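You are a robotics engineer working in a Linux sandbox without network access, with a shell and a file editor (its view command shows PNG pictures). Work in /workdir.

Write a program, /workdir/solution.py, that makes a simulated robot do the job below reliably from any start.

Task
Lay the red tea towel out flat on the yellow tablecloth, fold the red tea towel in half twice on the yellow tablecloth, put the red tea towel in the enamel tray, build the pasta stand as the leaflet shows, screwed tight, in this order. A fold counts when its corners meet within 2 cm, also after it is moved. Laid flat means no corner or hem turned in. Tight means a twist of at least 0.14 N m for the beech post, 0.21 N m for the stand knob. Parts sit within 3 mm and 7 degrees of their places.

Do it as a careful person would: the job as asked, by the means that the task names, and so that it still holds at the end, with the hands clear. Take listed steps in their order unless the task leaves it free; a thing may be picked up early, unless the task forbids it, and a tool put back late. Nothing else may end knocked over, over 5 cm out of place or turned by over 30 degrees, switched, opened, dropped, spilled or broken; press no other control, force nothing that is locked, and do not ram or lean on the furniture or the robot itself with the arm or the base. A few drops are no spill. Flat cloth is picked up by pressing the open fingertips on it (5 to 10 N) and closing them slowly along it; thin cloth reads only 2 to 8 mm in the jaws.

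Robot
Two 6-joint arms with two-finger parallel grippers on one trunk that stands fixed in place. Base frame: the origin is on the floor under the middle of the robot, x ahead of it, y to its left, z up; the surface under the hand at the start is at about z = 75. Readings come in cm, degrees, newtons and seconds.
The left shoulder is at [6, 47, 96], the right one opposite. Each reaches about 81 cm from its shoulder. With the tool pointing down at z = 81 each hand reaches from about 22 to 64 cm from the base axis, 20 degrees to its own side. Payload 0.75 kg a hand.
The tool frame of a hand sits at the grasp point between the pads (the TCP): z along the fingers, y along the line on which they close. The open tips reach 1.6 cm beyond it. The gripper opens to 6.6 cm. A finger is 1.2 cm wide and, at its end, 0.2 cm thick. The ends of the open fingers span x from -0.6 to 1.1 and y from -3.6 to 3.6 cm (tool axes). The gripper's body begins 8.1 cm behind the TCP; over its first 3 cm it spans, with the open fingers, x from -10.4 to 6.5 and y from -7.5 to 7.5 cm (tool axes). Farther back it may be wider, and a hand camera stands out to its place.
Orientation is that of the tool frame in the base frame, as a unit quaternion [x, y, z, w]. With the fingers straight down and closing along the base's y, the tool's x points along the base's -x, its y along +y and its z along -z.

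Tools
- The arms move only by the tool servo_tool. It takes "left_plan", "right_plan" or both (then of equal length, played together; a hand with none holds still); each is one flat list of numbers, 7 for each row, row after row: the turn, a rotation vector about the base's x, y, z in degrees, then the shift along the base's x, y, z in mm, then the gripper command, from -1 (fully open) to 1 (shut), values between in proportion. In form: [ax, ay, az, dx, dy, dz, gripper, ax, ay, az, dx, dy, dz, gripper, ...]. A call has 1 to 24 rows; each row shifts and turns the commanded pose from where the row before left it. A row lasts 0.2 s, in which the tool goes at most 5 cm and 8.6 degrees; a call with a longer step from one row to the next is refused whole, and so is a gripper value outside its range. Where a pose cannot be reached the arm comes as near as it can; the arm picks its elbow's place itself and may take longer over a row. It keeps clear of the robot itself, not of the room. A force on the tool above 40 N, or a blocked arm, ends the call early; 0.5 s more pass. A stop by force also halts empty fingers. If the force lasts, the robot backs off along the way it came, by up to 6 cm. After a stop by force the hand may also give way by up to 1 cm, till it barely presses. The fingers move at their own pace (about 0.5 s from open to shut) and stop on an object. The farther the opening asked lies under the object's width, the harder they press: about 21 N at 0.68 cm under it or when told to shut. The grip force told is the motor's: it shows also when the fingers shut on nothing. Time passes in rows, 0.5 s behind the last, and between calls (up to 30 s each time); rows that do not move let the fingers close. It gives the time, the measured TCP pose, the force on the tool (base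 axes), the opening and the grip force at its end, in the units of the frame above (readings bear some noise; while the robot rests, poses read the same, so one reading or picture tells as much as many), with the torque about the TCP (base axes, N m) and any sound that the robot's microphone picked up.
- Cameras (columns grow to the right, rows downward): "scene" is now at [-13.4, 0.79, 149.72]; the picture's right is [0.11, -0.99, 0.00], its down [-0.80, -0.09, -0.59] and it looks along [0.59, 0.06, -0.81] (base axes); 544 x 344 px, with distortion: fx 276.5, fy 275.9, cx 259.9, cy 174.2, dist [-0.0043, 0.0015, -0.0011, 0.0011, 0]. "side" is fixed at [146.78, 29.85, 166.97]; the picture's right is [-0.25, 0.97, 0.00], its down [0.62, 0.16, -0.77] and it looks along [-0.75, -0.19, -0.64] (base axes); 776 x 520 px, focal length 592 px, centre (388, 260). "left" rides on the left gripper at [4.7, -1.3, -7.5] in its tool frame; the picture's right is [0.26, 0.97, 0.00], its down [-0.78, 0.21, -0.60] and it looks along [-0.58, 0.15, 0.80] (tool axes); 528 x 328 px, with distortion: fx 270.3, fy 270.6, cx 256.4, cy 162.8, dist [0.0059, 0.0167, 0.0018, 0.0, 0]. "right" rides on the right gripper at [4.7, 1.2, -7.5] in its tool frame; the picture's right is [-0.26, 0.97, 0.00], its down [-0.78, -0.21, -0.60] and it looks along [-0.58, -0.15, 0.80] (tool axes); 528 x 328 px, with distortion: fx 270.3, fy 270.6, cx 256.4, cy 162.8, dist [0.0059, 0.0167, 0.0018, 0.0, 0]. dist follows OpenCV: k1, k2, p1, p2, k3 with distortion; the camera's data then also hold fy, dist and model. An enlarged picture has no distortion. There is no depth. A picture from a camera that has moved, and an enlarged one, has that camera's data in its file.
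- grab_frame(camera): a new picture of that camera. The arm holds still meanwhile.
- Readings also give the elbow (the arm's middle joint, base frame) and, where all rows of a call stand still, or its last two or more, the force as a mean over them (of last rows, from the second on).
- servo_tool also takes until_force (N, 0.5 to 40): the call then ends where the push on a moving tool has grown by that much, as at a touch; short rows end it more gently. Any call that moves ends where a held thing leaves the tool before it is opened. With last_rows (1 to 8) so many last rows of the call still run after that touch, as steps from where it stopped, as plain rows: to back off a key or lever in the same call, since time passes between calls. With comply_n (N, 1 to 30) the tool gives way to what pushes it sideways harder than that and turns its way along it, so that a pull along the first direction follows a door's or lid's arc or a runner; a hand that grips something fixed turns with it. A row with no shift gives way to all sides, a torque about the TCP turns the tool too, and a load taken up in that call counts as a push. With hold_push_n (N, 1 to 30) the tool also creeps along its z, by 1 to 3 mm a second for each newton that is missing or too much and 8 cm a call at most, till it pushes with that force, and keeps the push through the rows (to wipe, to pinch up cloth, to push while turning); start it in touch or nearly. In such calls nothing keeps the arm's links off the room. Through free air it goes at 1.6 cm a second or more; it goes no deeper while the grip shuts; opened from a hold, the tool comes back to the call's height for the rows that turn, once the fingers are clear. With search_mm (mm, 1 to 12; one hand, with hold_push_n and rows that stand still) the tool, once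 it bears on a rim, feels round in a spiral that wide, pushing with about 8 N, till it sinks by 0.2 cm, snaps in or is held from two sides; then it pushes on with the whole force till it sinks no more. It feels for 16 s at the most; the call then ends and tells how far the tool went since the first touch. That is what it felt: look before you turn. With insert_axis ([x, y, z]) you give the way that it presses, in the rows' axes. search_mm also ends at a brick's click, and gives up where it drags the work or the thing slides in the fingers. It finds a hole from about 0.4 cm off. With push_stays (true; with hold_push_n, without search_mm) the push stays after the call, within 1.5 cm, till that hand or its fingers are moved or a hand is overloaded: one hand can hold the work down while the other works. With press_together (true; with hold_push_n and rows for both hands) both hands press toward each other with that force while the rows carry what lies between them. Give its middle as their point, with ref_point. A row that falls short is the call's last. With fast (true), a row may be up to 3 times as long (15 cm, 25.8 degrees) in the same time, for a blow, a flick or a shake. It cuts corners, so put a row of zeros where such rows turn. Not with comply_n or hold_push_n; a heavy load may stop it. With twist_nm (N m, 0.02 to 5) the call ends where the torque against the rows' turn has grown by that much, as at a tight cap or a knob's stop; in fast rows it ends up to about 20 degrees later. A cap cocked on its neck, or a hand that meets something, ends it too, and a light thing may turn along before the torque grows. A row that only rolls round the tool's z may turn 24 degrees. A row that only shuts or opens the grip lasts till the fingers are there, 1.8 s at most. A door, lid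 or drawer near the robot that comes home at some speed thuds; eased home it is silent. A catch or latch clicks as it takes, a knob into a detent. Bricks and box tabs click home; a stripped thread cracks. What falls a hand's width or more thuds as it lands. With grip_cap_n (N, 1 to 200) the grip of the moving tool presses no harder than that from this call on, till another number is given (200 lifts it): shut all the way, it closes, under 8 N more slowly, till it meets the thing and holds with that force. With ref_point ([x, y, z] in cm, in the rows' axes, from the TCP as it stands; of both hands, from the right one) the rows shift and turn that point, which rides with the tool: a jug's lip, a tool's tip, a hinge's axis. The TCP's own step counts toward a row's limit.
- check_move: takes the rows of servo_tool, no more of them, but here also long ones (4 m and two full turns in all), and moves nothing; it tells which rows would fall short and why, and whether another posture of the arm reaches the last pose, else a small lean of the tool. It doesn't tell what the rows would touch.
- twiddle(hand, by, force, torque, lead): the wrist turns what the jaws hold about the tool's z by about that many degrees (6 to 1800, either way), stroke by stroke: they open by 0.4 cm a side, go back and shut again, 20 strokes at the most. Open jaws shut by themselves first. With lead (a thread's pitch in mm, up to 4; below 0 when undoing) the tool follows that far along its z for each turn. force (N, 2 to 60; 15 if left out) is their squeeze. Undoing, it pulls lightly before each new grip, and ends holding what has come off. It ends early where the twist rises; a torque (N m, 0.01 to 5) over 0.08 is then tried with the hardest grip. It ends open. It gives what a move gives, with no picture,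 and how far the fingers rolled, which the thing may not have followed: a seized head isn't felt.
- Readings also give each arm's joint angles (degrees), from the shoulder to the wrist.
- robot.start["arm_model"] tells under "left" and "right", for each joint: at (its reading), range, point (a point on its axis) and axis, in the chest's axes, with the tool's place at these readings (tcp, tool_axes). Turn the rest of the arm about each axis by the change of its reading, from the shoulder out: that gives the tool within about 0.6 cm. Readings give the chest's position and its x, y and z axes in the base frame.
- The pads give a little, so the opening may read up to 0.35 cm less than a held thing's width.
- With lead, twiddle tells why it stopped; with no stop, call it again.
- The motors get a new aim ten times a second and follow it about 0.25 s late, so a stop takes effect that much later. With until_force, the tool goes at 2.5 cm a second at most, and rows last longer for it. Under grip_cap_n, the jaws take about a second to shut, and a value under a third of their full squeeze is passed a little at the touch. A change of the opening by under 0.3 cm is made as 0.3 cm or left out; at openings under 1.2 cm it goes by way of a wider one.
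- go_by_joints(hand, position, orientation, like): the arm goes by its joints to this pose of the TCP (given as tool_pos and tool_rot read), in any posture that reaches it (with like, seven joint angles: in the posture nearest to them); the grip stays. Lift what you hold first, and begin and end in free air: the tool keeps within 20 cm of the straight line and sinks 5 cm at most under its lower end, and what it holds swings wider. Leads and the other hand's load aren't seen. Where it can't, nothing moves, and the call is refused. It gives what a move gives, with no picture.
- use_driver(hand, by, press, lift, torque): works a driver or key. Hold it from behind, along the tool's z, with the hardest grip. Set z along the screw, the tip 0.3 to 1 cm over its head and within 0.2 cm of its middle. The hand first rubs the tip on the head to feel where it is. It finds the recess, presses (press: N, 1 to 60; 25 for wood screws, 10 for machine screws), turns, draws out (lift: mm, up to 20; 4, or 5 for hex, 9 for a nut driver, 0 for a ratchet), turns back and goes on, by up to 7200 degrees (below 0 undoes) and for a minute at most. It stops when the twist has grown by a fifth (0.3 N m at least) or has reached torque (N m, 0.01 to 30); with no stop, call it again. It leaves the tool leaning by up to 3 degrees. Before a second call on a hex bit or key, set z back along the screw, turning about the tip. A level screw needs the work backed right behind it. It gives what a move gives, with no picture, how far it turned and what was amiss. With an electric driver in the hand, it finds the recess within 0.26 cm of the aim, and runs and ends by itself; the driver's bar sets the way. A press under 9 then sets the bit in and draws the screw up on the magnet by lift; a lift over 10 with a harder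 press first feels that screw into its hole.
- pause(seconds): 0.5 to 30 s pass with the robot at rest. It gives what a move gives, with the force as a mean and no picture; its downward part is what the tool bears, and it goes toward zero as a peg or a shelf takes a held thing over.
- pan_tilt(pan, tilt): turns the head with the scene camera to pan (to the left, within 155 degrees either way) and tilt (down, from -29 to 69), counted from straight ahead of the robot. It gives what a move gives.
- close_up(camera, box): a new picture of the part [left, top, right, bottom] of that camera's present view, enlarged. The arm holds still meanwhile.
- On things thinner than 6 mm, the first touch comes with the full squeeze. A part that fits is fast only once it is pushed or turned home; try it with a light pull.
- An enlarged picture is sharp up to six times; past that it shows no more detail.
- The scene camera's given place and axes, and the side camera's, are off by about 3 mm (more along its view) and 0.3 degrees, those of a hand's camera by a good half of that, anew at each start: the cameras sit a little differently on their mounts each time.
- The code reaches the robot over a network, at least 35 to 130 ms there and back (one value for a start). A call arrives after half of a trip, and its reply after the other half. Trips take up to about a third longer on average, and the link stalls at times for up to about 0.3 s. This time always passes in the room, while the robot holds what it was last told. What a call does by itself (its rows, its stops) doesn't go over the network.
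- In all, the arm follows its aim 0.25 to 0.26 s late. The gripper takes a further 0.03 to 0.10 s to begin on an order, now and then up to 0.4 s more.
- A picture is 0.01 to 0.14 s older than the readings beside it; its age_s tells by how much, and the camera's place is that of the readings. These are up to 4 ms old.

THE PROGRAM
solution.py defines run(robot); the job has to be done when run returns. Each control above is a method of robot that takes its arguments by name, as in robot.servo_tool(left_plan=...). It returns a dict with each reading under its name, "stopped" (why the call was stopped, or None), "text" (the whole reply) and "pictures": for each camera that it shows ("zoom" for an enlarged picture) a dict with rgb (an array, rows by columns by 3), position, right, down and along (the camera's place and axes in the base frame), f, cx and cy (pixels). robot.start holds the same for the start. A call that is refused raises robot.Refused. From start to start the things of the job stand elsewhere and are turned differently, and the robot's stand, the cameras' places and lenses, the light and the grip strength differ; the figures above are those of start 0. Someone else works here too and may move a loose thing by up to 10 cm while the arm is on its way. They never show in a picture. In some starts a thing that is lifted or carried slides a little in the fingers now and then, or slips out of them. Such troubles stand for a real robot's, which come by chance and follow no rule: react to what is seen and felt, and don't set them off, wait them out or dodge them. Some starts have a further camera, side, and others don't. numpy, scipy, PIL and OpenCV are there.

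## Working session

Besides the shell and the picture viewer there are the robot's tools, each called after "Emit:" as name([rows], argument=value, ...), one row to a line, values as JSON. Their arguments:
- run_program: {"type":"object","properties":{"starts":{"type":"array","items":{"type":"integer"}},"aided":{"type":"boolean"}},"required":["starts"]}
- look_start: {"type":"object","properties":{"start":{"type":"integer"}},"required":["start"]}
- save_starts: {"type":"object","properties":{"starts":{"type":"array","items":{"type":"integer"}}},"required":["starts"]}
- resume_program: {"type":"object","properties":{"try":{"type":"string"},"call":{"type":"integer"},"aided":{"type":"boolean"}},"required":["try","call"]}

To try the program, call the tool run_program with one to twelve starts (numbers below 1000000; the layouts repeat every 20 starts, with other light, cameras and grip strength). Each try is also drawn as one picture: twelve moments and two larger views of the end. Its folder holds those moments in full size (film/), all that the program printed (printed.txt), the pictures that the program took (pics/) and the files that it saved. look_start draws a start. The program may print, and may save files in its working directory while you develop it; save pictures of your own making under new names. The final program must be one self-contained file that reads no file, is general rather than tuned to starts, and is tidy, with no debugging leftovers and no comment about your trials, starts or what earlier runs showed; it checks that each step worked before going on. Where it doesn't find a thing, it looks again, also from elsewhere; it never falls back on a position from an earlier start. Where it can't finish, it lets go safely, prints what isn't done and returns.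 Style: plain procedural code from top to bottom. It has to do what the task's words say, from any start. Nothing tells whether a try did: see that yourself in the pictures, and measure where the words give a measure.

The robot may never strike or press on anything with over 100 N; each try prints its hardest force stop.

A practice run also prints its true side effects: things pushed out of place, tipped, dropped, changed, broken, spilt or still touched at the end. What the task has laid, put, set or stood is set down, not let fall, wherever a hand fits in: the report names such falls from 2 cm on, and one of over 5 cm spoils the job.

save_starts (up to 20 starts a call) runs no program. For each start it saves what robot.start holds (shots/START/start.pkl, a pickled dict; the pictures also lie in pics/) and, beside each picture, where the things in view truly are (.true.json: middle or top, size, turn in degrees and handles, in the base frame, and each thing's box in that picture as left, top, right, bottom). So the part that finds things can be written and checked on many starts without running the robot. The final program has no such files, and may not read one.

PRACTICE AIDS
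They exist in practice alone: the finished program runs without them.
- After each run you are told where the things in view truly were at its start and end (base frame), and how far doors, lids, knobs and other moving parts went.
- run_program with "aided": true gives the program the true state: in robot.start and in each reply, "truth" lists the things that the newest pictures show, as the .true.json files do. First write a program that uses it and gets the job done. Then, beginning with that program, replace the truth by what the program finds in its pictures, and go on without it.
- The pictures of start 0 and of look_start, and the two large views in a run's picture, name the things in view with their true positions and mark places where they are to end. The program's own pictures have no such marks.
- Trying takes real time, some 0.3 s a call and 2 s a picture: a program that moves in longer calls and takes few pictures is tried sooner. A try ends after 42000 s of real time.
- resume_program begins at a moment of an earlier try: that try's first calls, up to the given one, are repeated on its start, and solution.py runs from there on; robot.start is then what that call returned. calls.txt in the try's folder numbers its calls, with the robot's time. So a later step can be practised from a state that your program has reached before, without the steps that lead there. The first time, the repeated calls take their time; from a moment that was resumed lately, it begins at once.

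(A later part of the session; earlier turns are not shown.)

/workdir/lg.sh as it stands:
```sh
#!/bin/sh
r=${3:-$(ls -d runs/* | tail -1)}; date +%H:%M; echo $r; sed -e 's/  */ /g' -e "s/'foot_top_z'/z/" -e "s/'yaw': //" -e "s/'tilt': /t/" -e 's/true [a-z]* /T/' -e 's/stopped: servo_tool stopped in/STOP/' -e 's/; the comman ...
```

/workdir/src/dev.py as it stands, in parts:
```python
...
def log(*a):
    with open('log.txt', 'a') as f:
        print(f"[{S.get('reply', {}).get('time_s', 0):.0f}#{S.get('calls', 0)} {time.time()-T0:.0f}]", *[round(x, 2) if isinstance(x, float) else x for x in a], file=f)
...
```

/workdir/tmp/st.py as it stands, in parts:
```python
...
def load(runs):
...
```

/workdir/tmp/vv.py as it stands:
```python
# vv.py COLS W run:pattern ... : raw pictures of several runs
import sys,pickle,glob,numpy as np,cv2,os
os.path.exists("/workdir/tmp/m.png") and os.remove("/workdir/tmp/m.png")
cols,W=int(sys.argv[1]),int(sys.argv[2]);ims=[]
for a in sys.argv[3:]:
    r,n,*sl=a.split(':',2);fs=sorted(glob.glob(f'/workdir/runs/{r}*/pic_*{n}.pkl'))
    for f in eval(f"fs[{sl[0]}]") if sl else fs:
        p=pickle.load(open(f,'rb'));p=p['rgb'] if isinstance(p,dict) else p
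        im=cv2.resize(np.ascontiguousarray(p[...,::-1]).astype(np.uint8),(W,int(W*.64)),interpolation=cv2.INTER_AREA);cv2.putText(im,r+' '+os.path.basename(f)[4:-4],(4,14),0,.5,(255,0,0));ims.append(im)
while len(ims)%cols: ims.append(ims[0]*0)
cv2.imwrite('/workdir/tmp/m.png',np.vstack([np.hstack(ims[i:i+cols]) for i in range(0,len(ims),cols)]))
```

```bash
cd /workdir; sed -n 345,690p src/stand.py
```

```text
    p, yaw, share = fit_stand(look("scene", extent("foot", foot(), LEVEL), 3), 2, reach=2)
    if share < 0.45 or apart(p, site) > 3:
        del S["parts"]["foot"]
        raise Failed("the foot is not at its place")
    place_stand(p, 0)


def fetch_post():
    """The right hand picks the post up by its lower half and passes its top to the left hand."""
    if not holds("right"):
        take("right", "post", lambda p, R: leaning("right", p + 7.5 * R[:, 2], tool(bearing(R[:, 2])), bearing(R[:, 2]) + 90, 1.5, 0.5 * UP), 3.7)
        S["cradle"] = pose("right")
        rise(["right"], TABLE + 12, 2.5)
    meeting = shoulder("right") + vec(30, 50, -3)
    way = outward("right", meeting)
    travel({"right": (meeting, tool(way, 45))}, TABLE + 16, 3.5)
    if not see_held("right", ["scene"], (0.5, 0.1, 0.2, 0.5, 3, 0.5), (0, 4, -4, 8, -8, 12, 16, 20)) and holds("right"):
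        lay_down(*S["cradle"], 16.5)
    need(holds("right"), "the post has slipped in the fingers")

    def top(back):
        p, R = held_pose("right")
        return p + (18.9 + back) * R[:, 2], turn_onto(UP, R[:, 2]) @ tool(way - 90)

    travel({"left": top(9)}, TABLE + 30, opening=OPEN)
    need(see_held("right", ["left", "scene"], (0.4, 0.4, 0.4, 2, 3, 2), (0, -3, 3)), "the post is not seen in the right hand")
    move("left", *top(3), opening=4.5)
    settle("left", *top(3), 0.25, tries=2)
    move("left", *top(0), step=1.2)
    settle("left", *top(0), 0.08)
    (p, R), (here, axes) = held_pose("right"), pose("left")
    S["held"]["left"] = "post", axes.T @ (p - here), axes.T @ R
    grip("left", 0)
    if not holds("left"):
        release("left", 3)
        park("left", height=TABLE + 40)
        raise Failed("the left hand misses the post")
    release("right", 2.5)
    shift("right", -4 * heading(way), rest=0)


def pass_on(name, height, opening):
    """The right hand brings a small part to the place where the left can take it straight from above."""
    place = S["handy"]
    lean = angle(leaning("right", place + height * UP, tool(0), outward("right", place), 2.0, FINGERTIP)[1][:, 2], -UP)

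    def grasp(p, R=None):
        past = 0.25 * (heading(outward("right", p)) - UP * (p[2] > TABLE + BOARD + 0.4)) * (name == "washer")  # slanted fingers hold it only past its middle
        return leaning("right", p + height * UP + past, tool(outward("right", p), lean), outward("right", p), 1.0, FINGERTIP)

    if not holds("right"):
        take("right", name, grasp, opening)
    R = rot(wrap(outward("right", place) - outward("right", pose("right")[0])) * UP) @ pose("right")[1]
    travel({"right": holding_at("right", place + 3 * UP, R)}, TABLE + 9, 3.5)
    set_down("right", place, R)


def fetch(name):
    """The left hand takes a small part from above."""
    height, opening = dict(hub=(0.4, OPEN), washer=(0.1, 4), knob=(1.45, 4.5))[name]

    def grasp(p, R):
        yaw = outward("left", p) + 40
        yaw += wrap(bearing(R[:, 0]) - yaw, 45) * (name == "hub")
        return leaning("left", p + (height - 0.15 * (name == "washer")) * UP, tool(yaw), outward("left", p), 1.0, vec(0.2, 0, TIP))

    if name not in S["parts"] and not holds("right"):
        find(name)
    if holds("right") or apart(S["parts"][name][0], shoulder("left")) > 60:
        pass_on(name, height, opening)
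    park("right")
    travel({"left": (drawn_in("left", at_height(S["parts"][name][0], TABLE + 30), tool(0)), tool(0))}, TABLE + 31)
    take("left", name, grasp, opening)


def put_on(name):
    """The left hand lowers its part onto the stand's axis, while the right hand's camera watches from the side."""
    entry, rest = ENTRY[name], SEAT[name] + THREAD * (name in ("post", "knob"))
    loose = (0.3, 0.3, 0.3, *dict(post=(1, 1, 0), hub=(0.3, 1, 4)).get(name, ORIGIN))
    way, upright = outward("right", foot()), turn_onto(S["held"]["left"][2][:, 2], -UP)

    def seen():
        gauge("left", ("scene", "right", "left")[:2 if name == "hub" else 3], foot() + entry * UP, dict(post=7, hub=5).get(name, 4), loose)
        p, R = held_pose("left")
        return apart(p, foot()), p[2] - TABLE, angle(R[:, 2], UP)

    over = holding_at("left", foot() + (entry + 1.8) * UP, tool(40) @ upright)
    travel({"left": over}, over[0][2] + 2, 3.5)
    height, lean = (entry + 4, 30) if name == "post" else (entry + 1, 45)
    travel({"right": leaning("right", foot() + height * UP - 16 * heading(way), tool(way, lean), way)}, TABLE + 12, opening=OPEN)
    off, height, tilt = seen()
    for _ in range(5):
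        for _ in range(4):
            line_up("left", foot() + (entry + 0.3) * UP, UP)
            off, height, tilt = seen()
            if off < 0.07 and tilt < 1.2:
                break
        shift("left", (max(entry - 0.6, rest - 0.1) - height) * UP, step=0.3)
        hs('down')
        off, height, tilt = seen()
        tp(name)
        if height < entry - 0.3 and off < 0.25 and tilt < 4:
            if height > rest + 0.1:
                shift("left", (rest - 0.1 - height) * UP, step=0.4)
                hs('home')
            return
        shift("left", (entry + 0.6 - height) * UP, step=0.5)
    raise Failed(f"the {name} does not go on")


def seated(name):
    """Whether the scene camera shows a part on the stand at the height at which it belongs."""
    p = foot() + SEAT[name] * UP
    pic = look("scene", p + np.outer((-2, 3 + 20 * (name == "post")), UP), 4 + 4 * (name == "post"))
    pic["eye"] = pic["eye"] + foot() - fit_stand(pic, SEAT[name], placed(SHAPES[name], p, S["parts"]["foot"][1]), reach=1.2)[0]
    fits = [fit([pic], SHAPES[name], p + up * UP, S["parts"]["foot"][1], (0.04, 0.04, 0.4, 0.3, 0.3, 4), 0.2, known_shapes()) for up in (0, 0.5, 1)]
    at, _, found, _ = max(fits, key=lambda f: f[2])
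    log('seated', name, at - p, found)
    return at[2] - p[2] < 0.3 and found > 0.5 * CLEAR[name]


def mount(name):
    """Brings a part and puts it on the stand."""
    if not holds("left"):
        fetch_post() if name == "post" else fetch(name)
    put_on(name)
    if name == "hub":
        place_stand(foot(), bearing(held_pose("left")[1][:, 0]))
    if name in ("hub", "washer"):
        release("left")
        need(seated(name), f"the {name} is not seated")
    else:
        park("right")
    S["built"] = S["built"] + placed(SHAPES[name], SEAT[name] * UP, LEVEL)


def regrip(name, height, joint):
    """The left hand lets go of the stand's top, rolls till its last joint has that angle, and takes hold again, upright and leaning on it."""
    grip("left", WIDTH[name] + 1.6)
    wind_to("left", joint)
    for _ in range(2):
        spot_stand(height)
        R = turn_onto(pose("left")[1][:, 2], -UP) @ pose("left")[1]
        settle("left", foot() + height * UP - 0.12 * R[:, 0], R, 0.12, tries=4, along=0.8 * UP)
        bias("left", 2 * heading(outward("left", foot())) - 4 * UP)
        if grip("left", 0) > WIDTH[name] - 0.5:
            S["held"]["left"] = "stand", ORIGIN, LEVEL
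            return
        release("left", 4)
    raise Failed(f"the fingers miss the {name}")


def screw(name, height, push):
    """Turns a part down its thread till it is snug; then presses the foot down and turns on slowly till the twist is well over what is asked."""
    snug, spare = False, 0.08
    for _ in range(18):
        regrip(name, height, 0 if snug else 160)
        if not snug:
            snug = roll("left", 320, twist_nm=0.09)[1]
            continue
        call("servo_tool", left_plan=still([0] * 5), hold_push_n=push, push_stays=True)
        hs('pressed')
        tight = roll("left", 36, 1.5, twist_nm=TIGHT[name] * (1.1 + 3.5 * spare), hold_push_n=push)[1]
        text2(S["reply"])
        pushed("left", -UP)
        tp(name)
        if tight:
            return
        snug, spare = False, spare / 2
    raise Failed(f"the {name} does not get tight")


def present(hole):
    """The left hand lifts the stand by its knob and turns it till the hole faces the right arm; it keeps hold, its camera beside that hole."""
    way = outward("right", S["site"])
    for _ in range(5):
        by = min(wrap(way - bearing(socket(hole)[1]) - 168) + 168, 280)
        joint = wrap(S["q"]["left"][5] + way + 55 - bearing(-pose("left")[1][:, 0]) - 90) + 90
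        regrip("knob", SEAT["knob"] + 3.0, min(joint, 168) - by * (by > 12))
        p, back = pose("left")[0], S["site"] - foot()
        back *= 4 / max(norm(back), 4)
        if by > 12 or norm(back) > 2.5:
            bias("left", 9 * UP)
            follow(lines({"left": [(p + 1.2 * UP + share * back, pose("left")[1]) for share in (0.2, 1)]}, 0.9), free=False)
            hs('lifted')
            place_stand(foot() + back, stand_yaw() - roll("left", -by * (by > 12), 15, twist_nm=0.12)[0])
            move("left", p + back - 0.1 * UP, step=0.4, free=False)
            bias("left", -4 * UP)
            hs('lowered')
        clear = see_rods(True)[0]
        steps = max(range(-3, 5), key=lambda k: clear[(np.array(S["filled"], int) + k) % 8].sum() - 0.4 * abs(k))
        place_stand(foot(), stand_yaw() + 45 * steps)
        if abs(wrap(way - bearing(socket(hole)[1]))) < 13 and holds("left"):
            return
    raise Failed("the stand does not turn")


def rod_tip(mouth, inward):
    """How far the tip of the held rod is past the mouth, and how far beside its axis."""
    p, R = held_pose("right")
    off = p + ROD * R[:, 2] - mouth
    return off @ inward, off - (off @ inward) * inward


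def aim_rod(tip, axis, **options):
    """Moves the held rod's tip to a point, and turns the rod along axis."""
    R = turn_onto(held_pose("right")[1][:, 2], axis) @ pose("right")[1]
    move("right", *holding_at("right", tip - ROD * axis, R), **options)


def feed_rod(mouth, inward):
    """Steers the rod into the hole in short steps, so that no joint has to turn back, and tells whether it went in."""
    side, knob = np.cross(UP, inward), pose("left")[0]
    for _ in range(32):
        (depth, off), axis = rod_tip(mouth, inward), held_pose("right")[1][:, 2]
        yielded = (pose("left")[0] - knob) @ inward
        log('  feed', depth, off @ side, off[2], angle(axis, inward), S["force"]["right"] @ inward, yielded)
        if yielded > 0.1 or depth > SOCKET + 0.4 or not holds("right"):
            break
        kept, step = off if depth > -0.1 else off * (0.15, 0.15, 0.3) + 0.025 * UP, 0.7 if 0.3 < depth < SOCKET - 0.6 else 0.35
        if abs(depth) < 0.2 and norm(off) > 0.125:  # it would meet the rim
            kept, step = ORIGIN, -1.05
        by_wrist = rot(2.3 * ((kept - off) @ side) * UP) @ axis  # the wrist steers more finely than the shoulder
        aim_rod(mouth + (depth + step) * inward + kept, inward if depth < -1.4 and angle(by_wrist, inward) > 1 else by_wrist, step=0.8, rest=0)
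    return depth - yielded > SOCKET - 0.7


def rod_grasp(p, R, lean=SLANT, back=3.5):
    """The tool pose that holds a lying rod that far behind its middle."""
    axes, low = tool(bearing(R[:, 2]), lean), p[2] < TABLE + USUAL["rod"] - 0.3
    return p - back * R[:, 2] - axes @ (vec(0.35 + lean / 170, 0, 1.25) if low else vec(0.3, 0, 0.9)), axes


def take_rod(name):
    """The right hand takes a rod by its back end with slanted fingers; a stray one in whatever way keeps the hand clear of the robot and the stand."""
    p, R = S["parts"][name]
    back = np.random.uniform(1.5, 3.5) if name in S["strays"] else np.clip(p[0] - shoulder("right")[0] - 26.7, 2.2, 3.5)
    yaw = wrap(bearing(R[:, 2]) - outward("right", p), 180) + outward("right", p)
    for lean, turn in ((lean, turn) for lean in (SLANT, 20, 0) for turn in (0, 180)):
        at, axes = rod_grasp(p, lying(yaw + turn), lean, back)
        body = at + axes @ vec(6, 0, -9)
        if name not in S["strays"] or body[0] > shoulder("right")[0] + 15 and apart(at - 15 * axes[:, 2], foot()) > 19 and posture("right", at, axes) is not None:
            S["parts"][name] = p, lying(yaw + turn)
            return take("right", name, lambda p, R: rod_grasp(p, R, lean, back), 2.8, 0.15)
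    forget(name)
    raise Failed("a rod lies out of reach")


def fetch_rod(hole):
    """The right hand brings the rod that lies nearest to the stand before a hole; one that sits badly in the fingers is laid down again."""
    present(hole)
    if not holds("right"):
        rods = [name for name in S["parts"] if kind_of(name) == "rod"]
        name = min(rods, key=lambda name: (name not in S["strays"], apart(S["parts"][name][0], foot())), default="rod")
        if name not in S["parts"]:
            find(name)
        take_rod(name)
    mouth, inward = socket(hole)
    travel({"right": (mouth - (ROD + 8.4) * inward + 0.9 * UP, tool(bearing(inward), SLANT))}, TABLE + 16, 4)
    seen = see_held("right", ["scene"], (0.4, 0.1, 0.3, 0.5, 4, 0.5), (0, 8, -8, 16, -16))
    if holds("right") and not (seen and angle(held_pose("right")[1][:, 2], inward) < 16):
        shift("right", -8 * inward - 10 * UP, rest=0)
        lay_down(*rod_grasp(S["spare"] + 0.5 * UP, lying(outward("right", S["spare"])), 35), 11)
    need(holds("right"), "a rod has slipped in the fingers")


def push_rod_home(hole, out):
    """The right hand's shut fingertips push in a rod that stands out by that much."""
    (mouth, inward), axis = socket(hole), hanging(hole)[:, 2]
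    R = tool(bearing(inward), SLANT)
    end = mouth + (2 * ROD - SOCKET) * axis - R @ vec(0, 0, TIP)
    move("right", end + (out + 4) * axis, R, opening=0)
    for gap in np.linspace(out + 1.6, -0.2, 5):
        move("right", end + gap * axis, R, step=0.8, rest=0)
    shift("right", 4 * UP - 5 * inward, step=2, rest=0)


def insert_rod(hole):
    """The right hand slides a rod into a hole of the hub, which the left hand holds."""
    fetch_rod(hole)
    mouth, inward = socket(hole)
    try:
        for gap in (3.4, 1.9):
            aim_rod(mouth - gap * inward, inward, step=1.2)
            gauge("right", ("scene", "left"), mouth - 3 * inward, 7, (0.3, 0.3, 0.3, 1.5, 1.5, 1.5))
            mouth, inward = socket(hole)
        need(feed_rod(mouth, inward), "a rod does not go into the hub")
    except Failed:
        for by, step in ((-3 * inward, 1), (-14 * inward + 3 * UP, 3)):
            shift("right", by, step=step, rest=0)
        raise
    del S["held"]["right"]
    grip("right", 2.0)
    grip("right", 3.5)
    shift("right", 4.5 * UP - 7 * inward, step=2, rest=0)
    for _ in range(3):
        clear, out = (values[hole] for values in see_rods())
        tp('rod')
        need(clear > 0, "a rod has not stayed in the hub")
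        if out < 0.2:
            break
        push_rod_home(hole, out)
    S["filled"].append(hole)
    note_rods()


def build_stand():
    for name in {"foot", "hub"} - set(S["parts"]):
        find(name)
    S["spare"], S["handy"] = foot(), S["parts"]["hub"][0]  # places on the board that come free
    park()
    S["site"] = building_site()
    attempt(move_foot, S["site"], tries=5)
    checkpoint('foot')
    attempt(mount, "post", tries=6)
    checkpoint('post')
    attempt(screw, "post", SEAT["post"] + 19.0, 5)
    checkpoint('tight')
    release("left")
    for name in ("hub", "washer", "knob"):
        attempt(mount, name, tries=6)
        checkpoint(name)
    attempt(screw, "knob", SEAT["knob"] + 3.25, 10)
    checkpoint('screwed')
    insert_rods()


def insert_rods():
    if not S["filled"]:
        spot_stand(HOLES)
        last = outward("right", S["site"]) + 190
        place_stand(foot(), last - (last - stand_yaw()) % 45)
    for hole in (0, 6, 4, 2, 1, 7, 5, 3):
        if hole not in S["filled"]:
            attempt(insert_rod, hole, tries=10)
            checkpoint('rod%d' % hole)
    release("left")
    park(height=TABLE + 31)
    clear, out = see_rods()
    tp('rod')
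    need(clear.min() > -0.5, "a rod is missing")
```

```bash
cd /workdir; cat lr.sh; grep -a -E 'checkpoint|failed|Failed|rods |does not|missing' runs/157_start272/log.txt | sed -n '/checkpoint screwed/,$p' | grep -v 'see_rods\|by rods' | cut -c1-200; ls runs/157_start272 | grep -v '^pic_' | head -20
```

```text
#!/bin/sh
# lr.sh RUN_startK from to [exclude] [width]
./lg.sh "${4:-zzzz}" ${5:-170} runs/$1 | awk -F'[# ]' -v a=$2 -v b=$3 '$2+0>=a && $2+0<=b' | sed 's/^[0-9]*#//'
[1166#704 2142] checkpoint screwed
[1214#749 2252]    rods -116:1.61/91
[1214#749 2252] checkpoint rod0
[1268#798 2401]    rods -27:1.57/93 -116:1.61/92
[1268#798 2401] checkpoint rod6
[1316#842 2522]    rods 62:1.48/92 -29:1.60/92 -120:1.69/92
[1316#842 2522] checkpoint rod4
[1360#882 2637]    rods 147:1.60/92 56:1.71/92 -35:1.66/92 -125:1.66/92
[1360#882 2637] checkpoint rod2
[1404#923 2774]    rods -161:1.63/91 108:1.69/90 18:1.60/93 -72:1.60/93 -117:1.66/92
[1404#923 2774] checkpoint rod1
[1444#957 2900] AGAIN a rod does not go into the hub
[1471#988 2968]    rods -75:1.61/92 -162:1.47/92 108:1.60/92 16:1.66/92 -30:1.64/92 -119:1.60/92
[1471#988 2968] checkpoint rod7
[1535#1047 3137]    rods 15:1.61/93 -75:1.52/92 -164:1.56/91 105:1.61/91 61:1.60/92 -31:1.59/93 -119:1.60/91
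[1535#1047 3137] checkpoint rod5
[1613#1116 3336] AGAIN a rod does not go into the hub
[1659#1167 3436] AGAIN a rod does not go into the hub
[1685#1197 3493]    rods -119:1.65/93
[1685#1197 3493] checkpoint rod3
[1694#1201 3511] FAILED a rod is missing
[1694#1201 3511] checkpoint failed
calls.txt
cp_cal.pkl
cp_drawn1.pkl
cp_drawn2.pkl
cp_even1.pkl
cp_even2.pkl
cp_failed.pkl
cp_flat.pkl
cp_fold1.pkl
cp_fold2.pkl
cp_foot.pkl
cp_hub.pkl
cp_in.pkl
cp_knob.pkl
cp_post.pkl
cp_released.pkl
cp_rod0.pkl
cp_rod1.pkl
cp_rod2.pkl
cp_rod3.pkl
```

```bash
cd /workdir; ./lr.sh 157_start272 1047 1201 'feed' 175 | head -90
```

```text
1047 stand None [0.04 0.05 0.01] 15.14 0.55 0.78
1047 see_rods [-0. 0.95 1. -1. 1. 1. 1. 1.] [-0.6 -0.05 -0.05 0.2 -0.4 0. -0.15 -0.15]
1047 rods 15:1.61/93 -75:1.52/92 -164:1.56/91 105:1.61/91 61:1.60/92 -31:1.59/93 -119:1.60/91
1047 checkpoint rod5
1050 stand None [-0.29 0.08 -0.07] 15.04 0.33 0.85
1051 stand left [0.01 -0.1 -0.02] 15.47 1.02 0.84
1056 lifted left [42.3 19.7 101.1] t1.31 o2.84 F[-8.9 5.6 -12.3] right [33.6 4.1 102.3] t0.62 o3.45 F[4.3 6.6 0.2]
1057 roll -91.4 -90.48 [-0.22, -0.06, -0.03] [-6.3 3. -5.2] [42.74 19.72 102.71] [-0.51 -1.67 0.] 2.86
1059 lowered left [42.5 19.5 101.] t1.65 o2.86 F[2. -1.7 2.5] right [33.6 4.1 102.3] t0.62 o3.45 F[4. 6.4 -0.5]
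1060 stand None [-0.44 0.06 -0.01] 108.19 0.84 0.83
1060 by rods 108.19 18.0 4.46 1.74
1060 stand None [-0.04 -0.01 0.02] 18.66 0.8 0.88
1060 see_rods [-0. 0.36 1. -1. 0.38 1. 1. 1.] [-0.6 -0.3 -0.05 -0.6 1.3 0.2 -0.15 -0.25]
1063 stand None [-0.52 0.21 -0.07] 18.83 0.28 0.86
1064 stand left [0.02 -0.1 0.03] 19.0 0.7 0.84
1071 lifted left [42.6 19.7 101.5] t0.59 o2.86 F[-7.5 5.6 -11.5] right [33.6 4.1 102.4] t0.63 o3.45 F[3.8 6.7 0.1]
1072 roll -87.88 -86.89 [-0.11, 0.04, -0.08] [-5. 2.4 -8.1] [42.93 19.76 103.1] [-0.46 -0.56 0.] 2.86
1074 lowered left [42.9 19. 101.4] t0.01 o2.86 F[3.2 -5.3 6.1] right [33.6 4.1 102.4] t0.63 o3.45 F[4. 7.3 0.2]
1075 stand None [0.02 -0.58 -0.04] 97.47 0.32 0.77
1075 by rods 97.47 129.0 1.69 1.14
1075 stand None [0.01 0.02 -0.07] 127.51 0.36 0.87
1075 see_rods [-1. -0. -1. -0. -1. -1. 1. -0.] [1.45 0.2 -0.55 -0.6 -0.3 1.15 -0.6 0.65]
1078 stand None [-0.04 -0.03 -0.12] 82.73 0.32 0.91
1079 stand left [-0.01 -0.13 0.07] 82.88 0.77 0.81
1086 lifted left [42.8 19.5 101.4] t0.79 o2.84 F[6.4 -5.5 -5.8] right [33.6 4.1 102.4] t0.63 o3.45 F[4.7 6. -0.7]
1087 roll -24.03 -23.48 [0.12, 0.02, -0.03] [5.8 -5.5 -6.5] [42.8 19.82 102.9] [0.03 -0.88 0.] 2.84
1089 lowered left [42.9 19.6 101.2] t0.78 o2.84 F[-1. 1.6 -1.2] right [33.6 4.1 102.4] t0.63 o3.45 F[3.6 6.3 0.]
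1090 stand None [-0.19 0.19 0.02] 106.81 1.01 0.86
1090 by rods 106.81 109.5 1.43 1.06
1090 stand None [-0.01 -0. 0.02] 107.07 1.0 0.86
1090 see_rods [-0. -1. 0.23 -1. -0. -1. -0. -0.] [1.55 -0.25 1.4 -0.6 1.05 1.2 -0.6 1.25]
1092 spot rod 6 [36.74 -29.14 77.1] [-0.05 0.28 -0.] [0. -0. 0.82] 0.96
1095 take rod 6 [0.11 0.02 0.05] [0. 0.17 0.] [-2.17 -1.77 2.53] 0.86
1097 held rod 6 [-6.69 -12.74 22.28] by [-0.02 0.01 0.06] at [-2.39 0.01 3.3] axis [-0.73 -0. 0.68] tilt 90.88 0.92
1099 stand None [0.02 0.03 0.04] 105.92 0.92 0.92
1100 stand left [0.02 -0.14 0.24] 106.05 1.31 0.79
1100 held rod 6 [-6.32 -12.06 23.21] by [0.11 -0.07 0.07] at [-2.28 -0.06 3.37] axis [-0.74 0. 0.68] tilt 89.79 0.81
1102 stand None [0.01 0.01 0.03] 105.73 0.9 0.92
1103 stand left [-0. -0.14 0.23] 105.84 1.3 0.79
1103 held rod 6 [-5.87 -10.63 23.28] by [0.01 -0.01 0.] at [-2.26 -0.07 3.37] axis [-0.74 0. 0.68] tilt 90.02 0.8
1116 AGAIN a rod does not go into the hub
1119 stand None [-0.2 0.56 -0.08] 108.34 0.21 0.89
1120 stand left [0.02 -0.13 0.09] 108.42 0.51 0.86
1125 stand None [-0.07 0.09 -0.06] 108.46 0.19 0.86
1125 by rods 108.46 109.5 1.45 1.02
1125 stand None [-0. 0. -0.06] 108.56 0.19 0.86
1125 see_rods [-0. -1. 0.38 -1. -0. -0. -0. -0.] [-0.3 -0.45 1.1 -0.6 -0.05 0.8 -0.6 0.4]
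1127 held rod 6 [-6.67 -13.25 22.7] by [-0.08 0.01 0.07] at [-2.34 -0.06 3.44] axis [-0.73 0. 0.68] tilt 90.6 0.93
1129 stand None [0.05 0.03 -0.06] 108.36 0.18 0.92
1130 stand left [0.07 -0.12 0.16] 108.36 0.69 0.78
1130 held rod 6 [-6.09 -12.21 23.33] by [-0.01 0.03 -0.15] at [-2.35 -0.03 3.29] axis [-0.74 0.01 0.68] tilt 89.88 0.87
1132 stand None [-0.08 -0.05 -0.01] 108.36 0.16 0.91
1133 stand left [0.15 -0.08 0.16] 108.34 0.71 0.8
1133 held rod 6 [-5.32 -10.91 23.24] by [0.07 0.04 -0.08] at [-2.28 0. 3.21] axis [-0.74 0.01 0.68] tilt 89.84 0.85
1167 AGAIN a rod does not go into the hub
1170 stand None [0.09 0.12 -0.09] 107.11 0.33 0.9
1171 stand left [0. -0.15 0.04] 107.41 0.62 0.83
1175 stand None [-0.05 0.11 -0.09] 107.02 0.33 0.86
1175 by rods 107.02 111.0 1.42 1.0
1175 stand None [0. 0. -0.09] 107.27 0.34 0.86
1175 see_rods [-0. -1. 0.38 -1. -0. -0. -0. -0.] [1.3 1.4 1.05 1.65 1.65 1.4 -0.6 0.65]
1177 held rod 6 [-6.69 -13.06 22.73] by [-0.08 0.01 0.07] at [-2.36 0.01 3.28] axis [-0.74 0. 0.67] tilt 89.88 0.92
1179 stand None [0.06 0.04 -0.11] 106.85 0.34 0.93
1180 stand left [-0.04 -0.12 0.09] 107.2 0.83 0.76
1180 held rod 6 [-6.33 -12.14 23.26] by [0. -0.07 0.] at [-2.36 -0.06 3.28] axis [-0.74 0.01 0.67] tilt 89.94 0.8
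1182 stand None [0. 0. -0.11] 106.87 0.34 0.92
1183 stand left [-0.04 -0.12 0.09] 107.17 0.85 0.77
1183 held rod 6 [-5.73 -10.68 23.25] by [-0.05 0.02 -0.05] at [-2.4 -0.04 3.24] axis [-0.74 0.01 0.67] tilt 90.19 0.83
1197 stand None [-0.06 -0.02 -0.08] 106.41 0.32 0.82
1197 see_rods [-0. -1. 0.38 0.85 -0. -1. -0. -0.] [0.95 -0.4 1.05 0.1 0.95 1.3 -0.6 -0.6]
1197 rods -119:1.65/93
1197 checkpoint rod3
1201 stand None [-0.02 -0.02 -0.04] 106.46 0.27 0.85
1201 see_rods [-0. -1. 0.31 -1. -0. -0. -0. -0.] [1.1 -0.4 1.2 0. 1.65 1.25 1.1 0.65]
1201 rods
1201 FAILED a rod is missing
1201 checkpoint failed
```

```bash
cd /workdir; sed -n '1047,1077p' runs/157_start272/calls.txt | cut -c1-200; ls runs/157_start272 | grep -E 'pic_10(4[7-9]|[5-7])'; python3 tmp/vv.py 3 520 157_start272:1047_* 157_start272:1060_* 157_start272:1063_* 157_start272:1064_* 157_start272:1075_* 157_start272:1078_*
```

```text
1047 1535.4 s close_up
1048 1537.5 s servo_tool
1049 1539.5 s go_by_joints
1050 1539.6 s close_up
1051 1539.8 s close_up
1052 1541.2 s servo_tool
1053 1542.0 s servo_tool
1054 1543.7 s servo_tool
1055 1544.5 s servo_tool
1056 1546.1 s servo_tool
1057 1548.1 s servo_tool
1058 1549.3 s servo_tool
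1059 1550.2 s servo_tool
1060 1550.3 s close_up
1061 1552.8 s servo_tool
1062 1554.7 s go_by_joints
1063 1554.8 s close_up
1064 1555.1 s close_up
1065 1556.5 s servo_tool
1066 1557.4 s servo_tool
1067 1558.5 s servo_tool
1068 1559.3 s servo_tool
1069 1561.0 s servo_tool
1070 1561.8 s servo_tool
1071 1563.4 s servo_tool
1072 1565.2 s servo_tool
1073 1566.4 s servo_tool
1074 1567.2 s servo_tool
1075 1567.3 s close_up
1076 1569.8 s servo_tool
1077 1571.0 s go_by_joints
pic_1047_scene.pkl
pic_1050_scene.pkl
pic_1051_left.pkl
pic_1060_scene.pkl
pic_1063_scene.pkl
pic_1064_left.pkl
pic_1075_scene.pkl
pic_1078_scene.pkl
pic_1079_left.pkl
```

View /workdir/tmp/m.png

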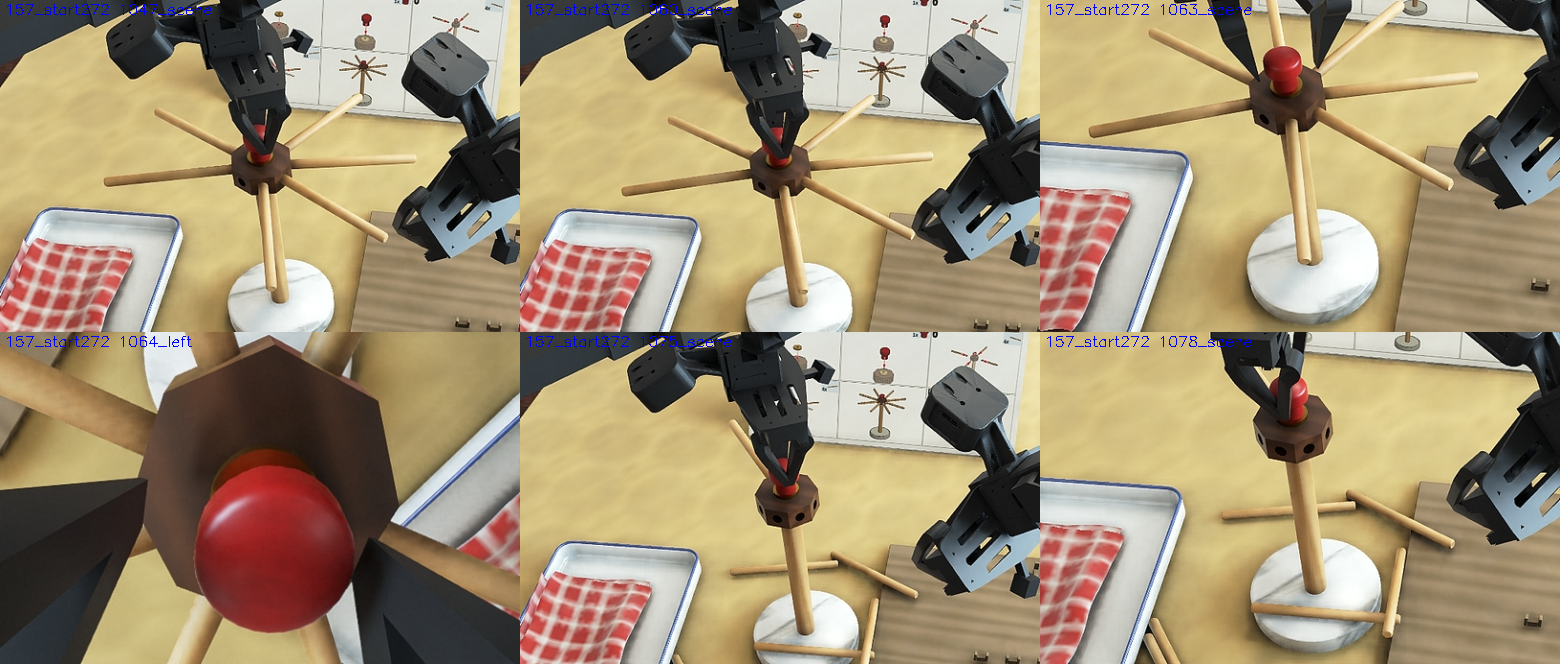

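```bash
cd /workdir; python3 - <<'E'
import pickle,glob
for n in ('1047','1050','1060','1063','1075','1078'):
    p=pickle.load(open(glob.glob(f'runs/157_start272/pic_{n}_scene.pkl')[0],'rb'))
    print(n, [k for k in p if k not in('rgb',)] if n=='1047' else '')
    for o in p.get('truth',[]):
        if any(k in o['name'] for k in ('knob','hub','post','foot','washer')) or ('rod' in o['name'] and n in('1047','1060')): print('  ',o['name'],o['centre'],{k:v for k,v in o.items() if k not in('name','centre','size','box')})
E
cat tmp/rd.py | head -30; grep -a -h ' lifted ' runs/157_*/log.txt | sed -E 's/.*lifted left \[ *[0-9.]+ +[0-9.]+ +([0-9.]+).*/\1/' | sort -n | uniq -c
```

```text
1047 ['position', 'right', 'down', 'along', 'f', 'cx', 'cy', 'age_s', 'eye', 'axes', 'size', 'covers']
1050 
1060 
1063 
1075 
1078 
# rd.py RUN... : rod attempts
import sys,glob,re,subprocess
for r in sys.argv[1:]:
  for d in sorted(glob.glob(f'/workdir/runs/{r}*')):
    L=subprocess.run(['./lg.sh','zzzz','200',d],capture_output=True,text=True,cwd='/workdir').stdout.splitlines()
    out=[];st=[];feed=[];held=None
    for l in L:
        t=l.replace('[',' ').replace(']',' ').split()
        if len(t)<2: continue
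        if t[1]=='stand': st.append(t)
        if t[1]=='held' and t[2]=='rod': held=t
        if t[1]=='feed':
            if not feed: g=st[-2:]
            feed.append([float(x) for x in t[2:8]]); n=t[0].split('#')[1]
        elif feed:
            bad='does not go' in l
            if bad or '-a' in sys.argv[0] or float(g[1][7])>1.3:
              out.append(f"  {n} {'BAD' if bad else 'ok '} tilt {g[0][7]}/{g[1][7]} sh {g[0][8]}/{g[1][8]} yaw {g[0][6]}/{g[1][6]} d {feed[-1][0]} y {feed[-1][5]} off {feed[-1][1:4]} F {feed[-1][4]} heldsh {held[-1]}")
            else: out.append('.')
            feed=[]
    print(d[-12:],''.join(o if o=='.' else 'x' if 'BAD' in o else 't' for o in out))
    for o in out:
        if o!='.': print(o)
      1 100.9
      1 101.
      5 101.1
     15 101.2
     20 101.3
     11 101.4
     10 101.5
      8 101.6
      5 101.7
      1 101.8
      1 101.9
```

```bash
cd /workdir; cat > tmp/tn.py <<'E'
# tn.py RUN... : turning of the stand
import sys,glob,re,numpy as np
for r in sys.argv[1:]:
  for d in sorted(glob.glob(f'/workdir/runs/{r}_*')):
    t=open(d+'/log.txt').read()
    out=[]
    for m in re.finditer(r'lifted left \[([^]]*)\] t\S+ o\S+ F\[([^]]*)\].*?roll (\S+) (\S+) \[([^]]*)\] \[([^]]*)\] \[([^]]*)\].*?lowered left \[([^]]*)\]',t,re.S):
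        f=lambda s:[float(x) for x in s.replace(',',' ').split()]
        out.append('%.1f/%.1f:%d:%d'%(f(m[1])[2]-101,f(m[7])[2]-1.6-101,f(m[2])[2],100*f(m[5])[2]))
    print(d[-3:],*out)
E
python3 tmp/tn.py 157; ./lr.sh 157_start272 660 704 'stand' 220 | tail -22; ./lr.sh 157_start272 1064 1075 zzz 200 >/dev/null; grep -n "def bias" -A14 src/core.py; grep -n "def follow" -A45 src/core.py
```

```text
260 0.2/0.2:-3:-2 0.3/0.3:-5:-2 0.9/0.9:-7:0 0.2/0.2:-6:1 0.3/0.4:-1:-7 0.4/0.5:-12:0 0.5/0.4:-13:-2 0.5/0.5:-13:-1
261 0.2/0.2:-4:-4 0.8/0.8:-9:0 0.4/0.4:-6:-1 0.6/0.6:-9:1 0.2/0.2:-7:-18 0.6/0.4:-6:-2 0.2/0.3:-13:-4
262 0.3/0.4:-12:-2 0.4/0.5:-12:0 0.3/0.3:-9:-3 0.3/0.4:-12:-4 0.2/0.3:-13:0 0.3/0.3:-6:-5 0.3/0.3:-8:-1
264 0.4/0.4:-12:-1 0.3/0.4:-5:-4 0.7/0.7:-7:-2 0.1/0.2:-7:0 0.3/0.4:-12:-2 0.6/0.5:-7:-3 0.4/0.4:-13:-1
265 0.1/0.2:-10:-5 0.2/0.2:-6:-9 0.2/0.2:-11:39 0.7/0.5:-6:2 0.7/0.6:-12:-1 0.5/0.6:-12:-1 0.2/0.3:-11:2 0.5/0.5:-13:-3 0.7/0.7:-13:-2
272 0.3/0.3:-7:0 0.4/0.3:-11:1 0.3/0.3:-11:-3 0.3/0.2:-11:0 0.6/0.6:-7:1 0.0/0.1:-11:-4 0.3/0.3:-4:-7 0.1/0.2:-12:-2 0.1/0.1:-12:-3 0.5/0.5:-11:-8 0.4/0.3:-5:-3
273 0.6/0.6:-6:-8 0.2/0.3:-3:-2 0.2/0.1:-6:-5 -0.1/-0.0:-6:1 0.6/0.7:-9:1 0.1/0.1:-5:-4 0.2/0.2:-13:0
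274
275
276 0.3/0.3:-5:-13 0.3/0.3:-6:-2 0.5/0.6:-12:2 0.6/0.6:-7:1 0.4/0.4:-12:4 0.3/0.3:-12:-1 0.4/0.3:-13:3
277 0.2/0.3:-7:8 0.3/0.3:-5:-1 0.5/0.5:-7:-6 0.4/0.4:-13:-3 0.5/0.5:-12:0 0.2/0.2:-12:1 0.5/0.5:-13:-3 0.3/0.4:-12:-3
279 0.3/0.2:-8:-6 0.7/0.7:-7:-2 0.5/0.5:-13:1 0.2/0.3:-12:1 0.4/0.4:-5:-3 0.6/0.5:-7:-3 0.3/0.3:-14:-3
660 roll 320 319.51 [0.32, 0.1, 0.0] [0.8 -0.5 -0.7] [40.72 19.47 103.01] [0.17 0.13 0.] 2.79
668 roll 320 319.11 [0.44, 0.16, 0.02] [1. -1.7 0.5] [40.61 19.31 102.92] [0.36 -0.06 0.] 2.86
677 roll 320 319.16 [0.37, 0.18, 0.05] [0. -0.6 -0.6] [40.64 19.37 103.04] [-0.01 0.05 0.] 2.79
685 roll 320 318.91 [0.28, -0.03, 0.04] [-0.9 0.2 0.4] [40.38 19.29 102.9] [0.09 -0.55 0.] 2.82
694 STOP row 5 (left hand): the torque grew by the amount asked
694 roll 320 77.99 [-0.02, 0.16, -0.12] [2.9 -1.6 2.7] [40.19 19.12 102.98] [-0.33 -0.34 0.] 2.84
703 pressed left [40.1 19.1 101.5] t-0.15 o2.84 F[0.6 -0.9 11.8] right [30.9 -55.3 104.8] t-0.17 o6.6 F[-1.4 -0.1 -1.4]
704 STOP row 20 (left hand): the torque grew by the amount asked
704 roll 36 25.99 [-0.01, 0.04, -0.11] [0.4 -0.3 5.7] [40.41 19.03 103.01] [0.73 0.94 0.] 2.86
704 Tknob [40.1 19.85 101.4] {175.0, t0, z: [99.8, 102.9]}
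704 checkpoint screwed
404:def bias(hand, push):
405-    """Takes the lead out of the joints and sets their aims so that the tool pushes with that force where it is."""
406-    q = S["q"][hand]
407-    aim = q + actual(hand, q)[2][:3].T @ push / STIFFNESS
408-    rows = row(forward(hand, q + S["slack"][hand]), forward(hand, aim), S["grip"][hand])
409-    if not call("servo_tool", **{hand + "_plan": rows})["stopped"]:
410-        S["slack"][hand] = aim - S["q"][hand]
411-
412-
413-def grip(hand, opening, **options):
414-    """Moves only the fingers, and returns the opening that they reach."""
415-    S["grip"][hand] = opening
416-    call("servo_tool", **{hand + "_plan": still([opening] * 2)}, **options)
417-    return S["opening"][hand]
235:def follow(ways, openings=None, rest=1, free=True, **options):
236-    """Takes the arms along ways, {hand: [joint angles, ...]}, in step, leading each joint by its friction.
237-
238-    With free false, what an arm falls short of its way is remembered as the push that it keeps up.
239-    """
240-    S["grip"].update(openings or {})
241-    targets, runs, plans, size = {}, {}, {hand: [] for hand in ways}, 3 if options.get("fast") else 1
242-    for hand, way in ways.items():
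243-        q, slack, run = S["q"][hand], S["slack"][hand], np.zeros(6)
244-        targets[hand] = [q + slack]
245-        for k, step in enumerate(way):
246-            slack = np.clip(np.clip(slack, -PLAY, PLAY) + PLAY * (step - q) / 0.03, -PLAY, PLAY)
247-            targets[hand] += [q + slack] * (k == 0) + [step + slack]
248-            q, run = step, run * (run * (step - q) >= 0) + step - q
249-        runs[hand] = run
250-    aims = {hand: [forward(hand, q) for q in qs] for hand, qs in targets.items()}
251-    if all(abs(qs[1] - qs[0]).max() < 0.5 for qs in targets.values()):
252-        aims = {hand: poses[:1] + poses[2:] for hand, poses in aims.items()}
253-    for k in range(1, min(map(len, aims.values()))):
254-        whole = [row(poses[k - 1], poses[k], 0) for poses in aims.values()]
255-        n = int(max(max(norm(r[:3]) / 8.4, norm(r[3:6]) / 49) for r in whole) / size) + 1
256-        for hand, poses in aims.items():
257-            plans[hand] += row(poses[k - 1], poses[k], S["grip"][hand], 1 / n) * n
258-    plans = {hand + "_plan": rows + still([S["grip"][hand]] * rest) for hand, rows in plans.items()}
259-    for first in range(0, min(map(len, plans.values())), 24 * 7):
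260-        reply = call("servo_tool", **{name: rows[first:first + 24 * 7] for name, rows in plans.items()}, **options)
261-        if reply["stopped"]:
262-            break
263-    for hand, run in runs.items():
264-        slack = targets[hand][-1] - S["q"][hand]
265-        followed = (abs(run) > 0.7) | ((S["q"][hand] - ways[hand][-1] + run) * np.sign(run) > 0.1) & (abs(run) > 0.03)
266-        if not reply["stopped"]:
267-            S["slack"][hand] = np.where(followed, PLAY * np.sign(run), np.clip(slack, -PLAY, PLAY)) if free else slack
268-        if S["q"][hand][2] < 17:  # a straight elbow might go on to bend the wrong way
269-            log('STRAIGHT', hand, S["q"][hand], ways[hand][-1])
270-            go_to(hand, ways[hand][-1] + max(32 - ways[hand][-1][2], 0) * vec(0, -0.5, 1, 0, -0.5, 0))
271-    return reply
272-
273-
274-def lines(paths, step=3.0):
275-    """Joint angles along straight lines from where the tools are through their poses, {hand: [(p, R), ...]}, in step."""
276-    paths = {hand: [pose(hand), *poses] for hand, poses in paths.items()}
277-    ways = {hand: [S["q"][hand]] for hand in paths}
278-    for leg in range(1, min(map(len, paths.values()))):
279-        legs = {hand: (*path[leg - 1], path[leg][0] - path[leg - 1][0], rotvec(path[leg][1] @ path[leg - 1][1].T)) for hand, path in paths.items()}
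280-        n = int(max(max(norm(by) / step, norm(turn) / min(max(7.5, 1.6 * step), 4 * step)) for _, _, by, turn in legs.values())) + 1
```

```bash
cd /workdir; ls runs/157_start272 | grep -v -E '^(pic_|cp_)'; ls runs/157_start272/pics | wc -l; ls runs/157_start272/pics | tail -8; ls runs/157_start272/film
```

```text
calls.txt
film
film.png
log.txt
moves.pkl
pics
printed.txt
solution.py
650
986_zoom.json
986_zoom.png
987_zoom.json
987_zoom.png
996_zoom.json
996_zoom.png
998_zoom.json
998_zoom.png
00_0s.png
01_50s.png
02_107s.png
03_157s.png
04_255s.png
05_399s.png
06_620s.png
07_808s.png
08_997s.png
09_1174s.png
10_1444s.png
11_1701s.png
```

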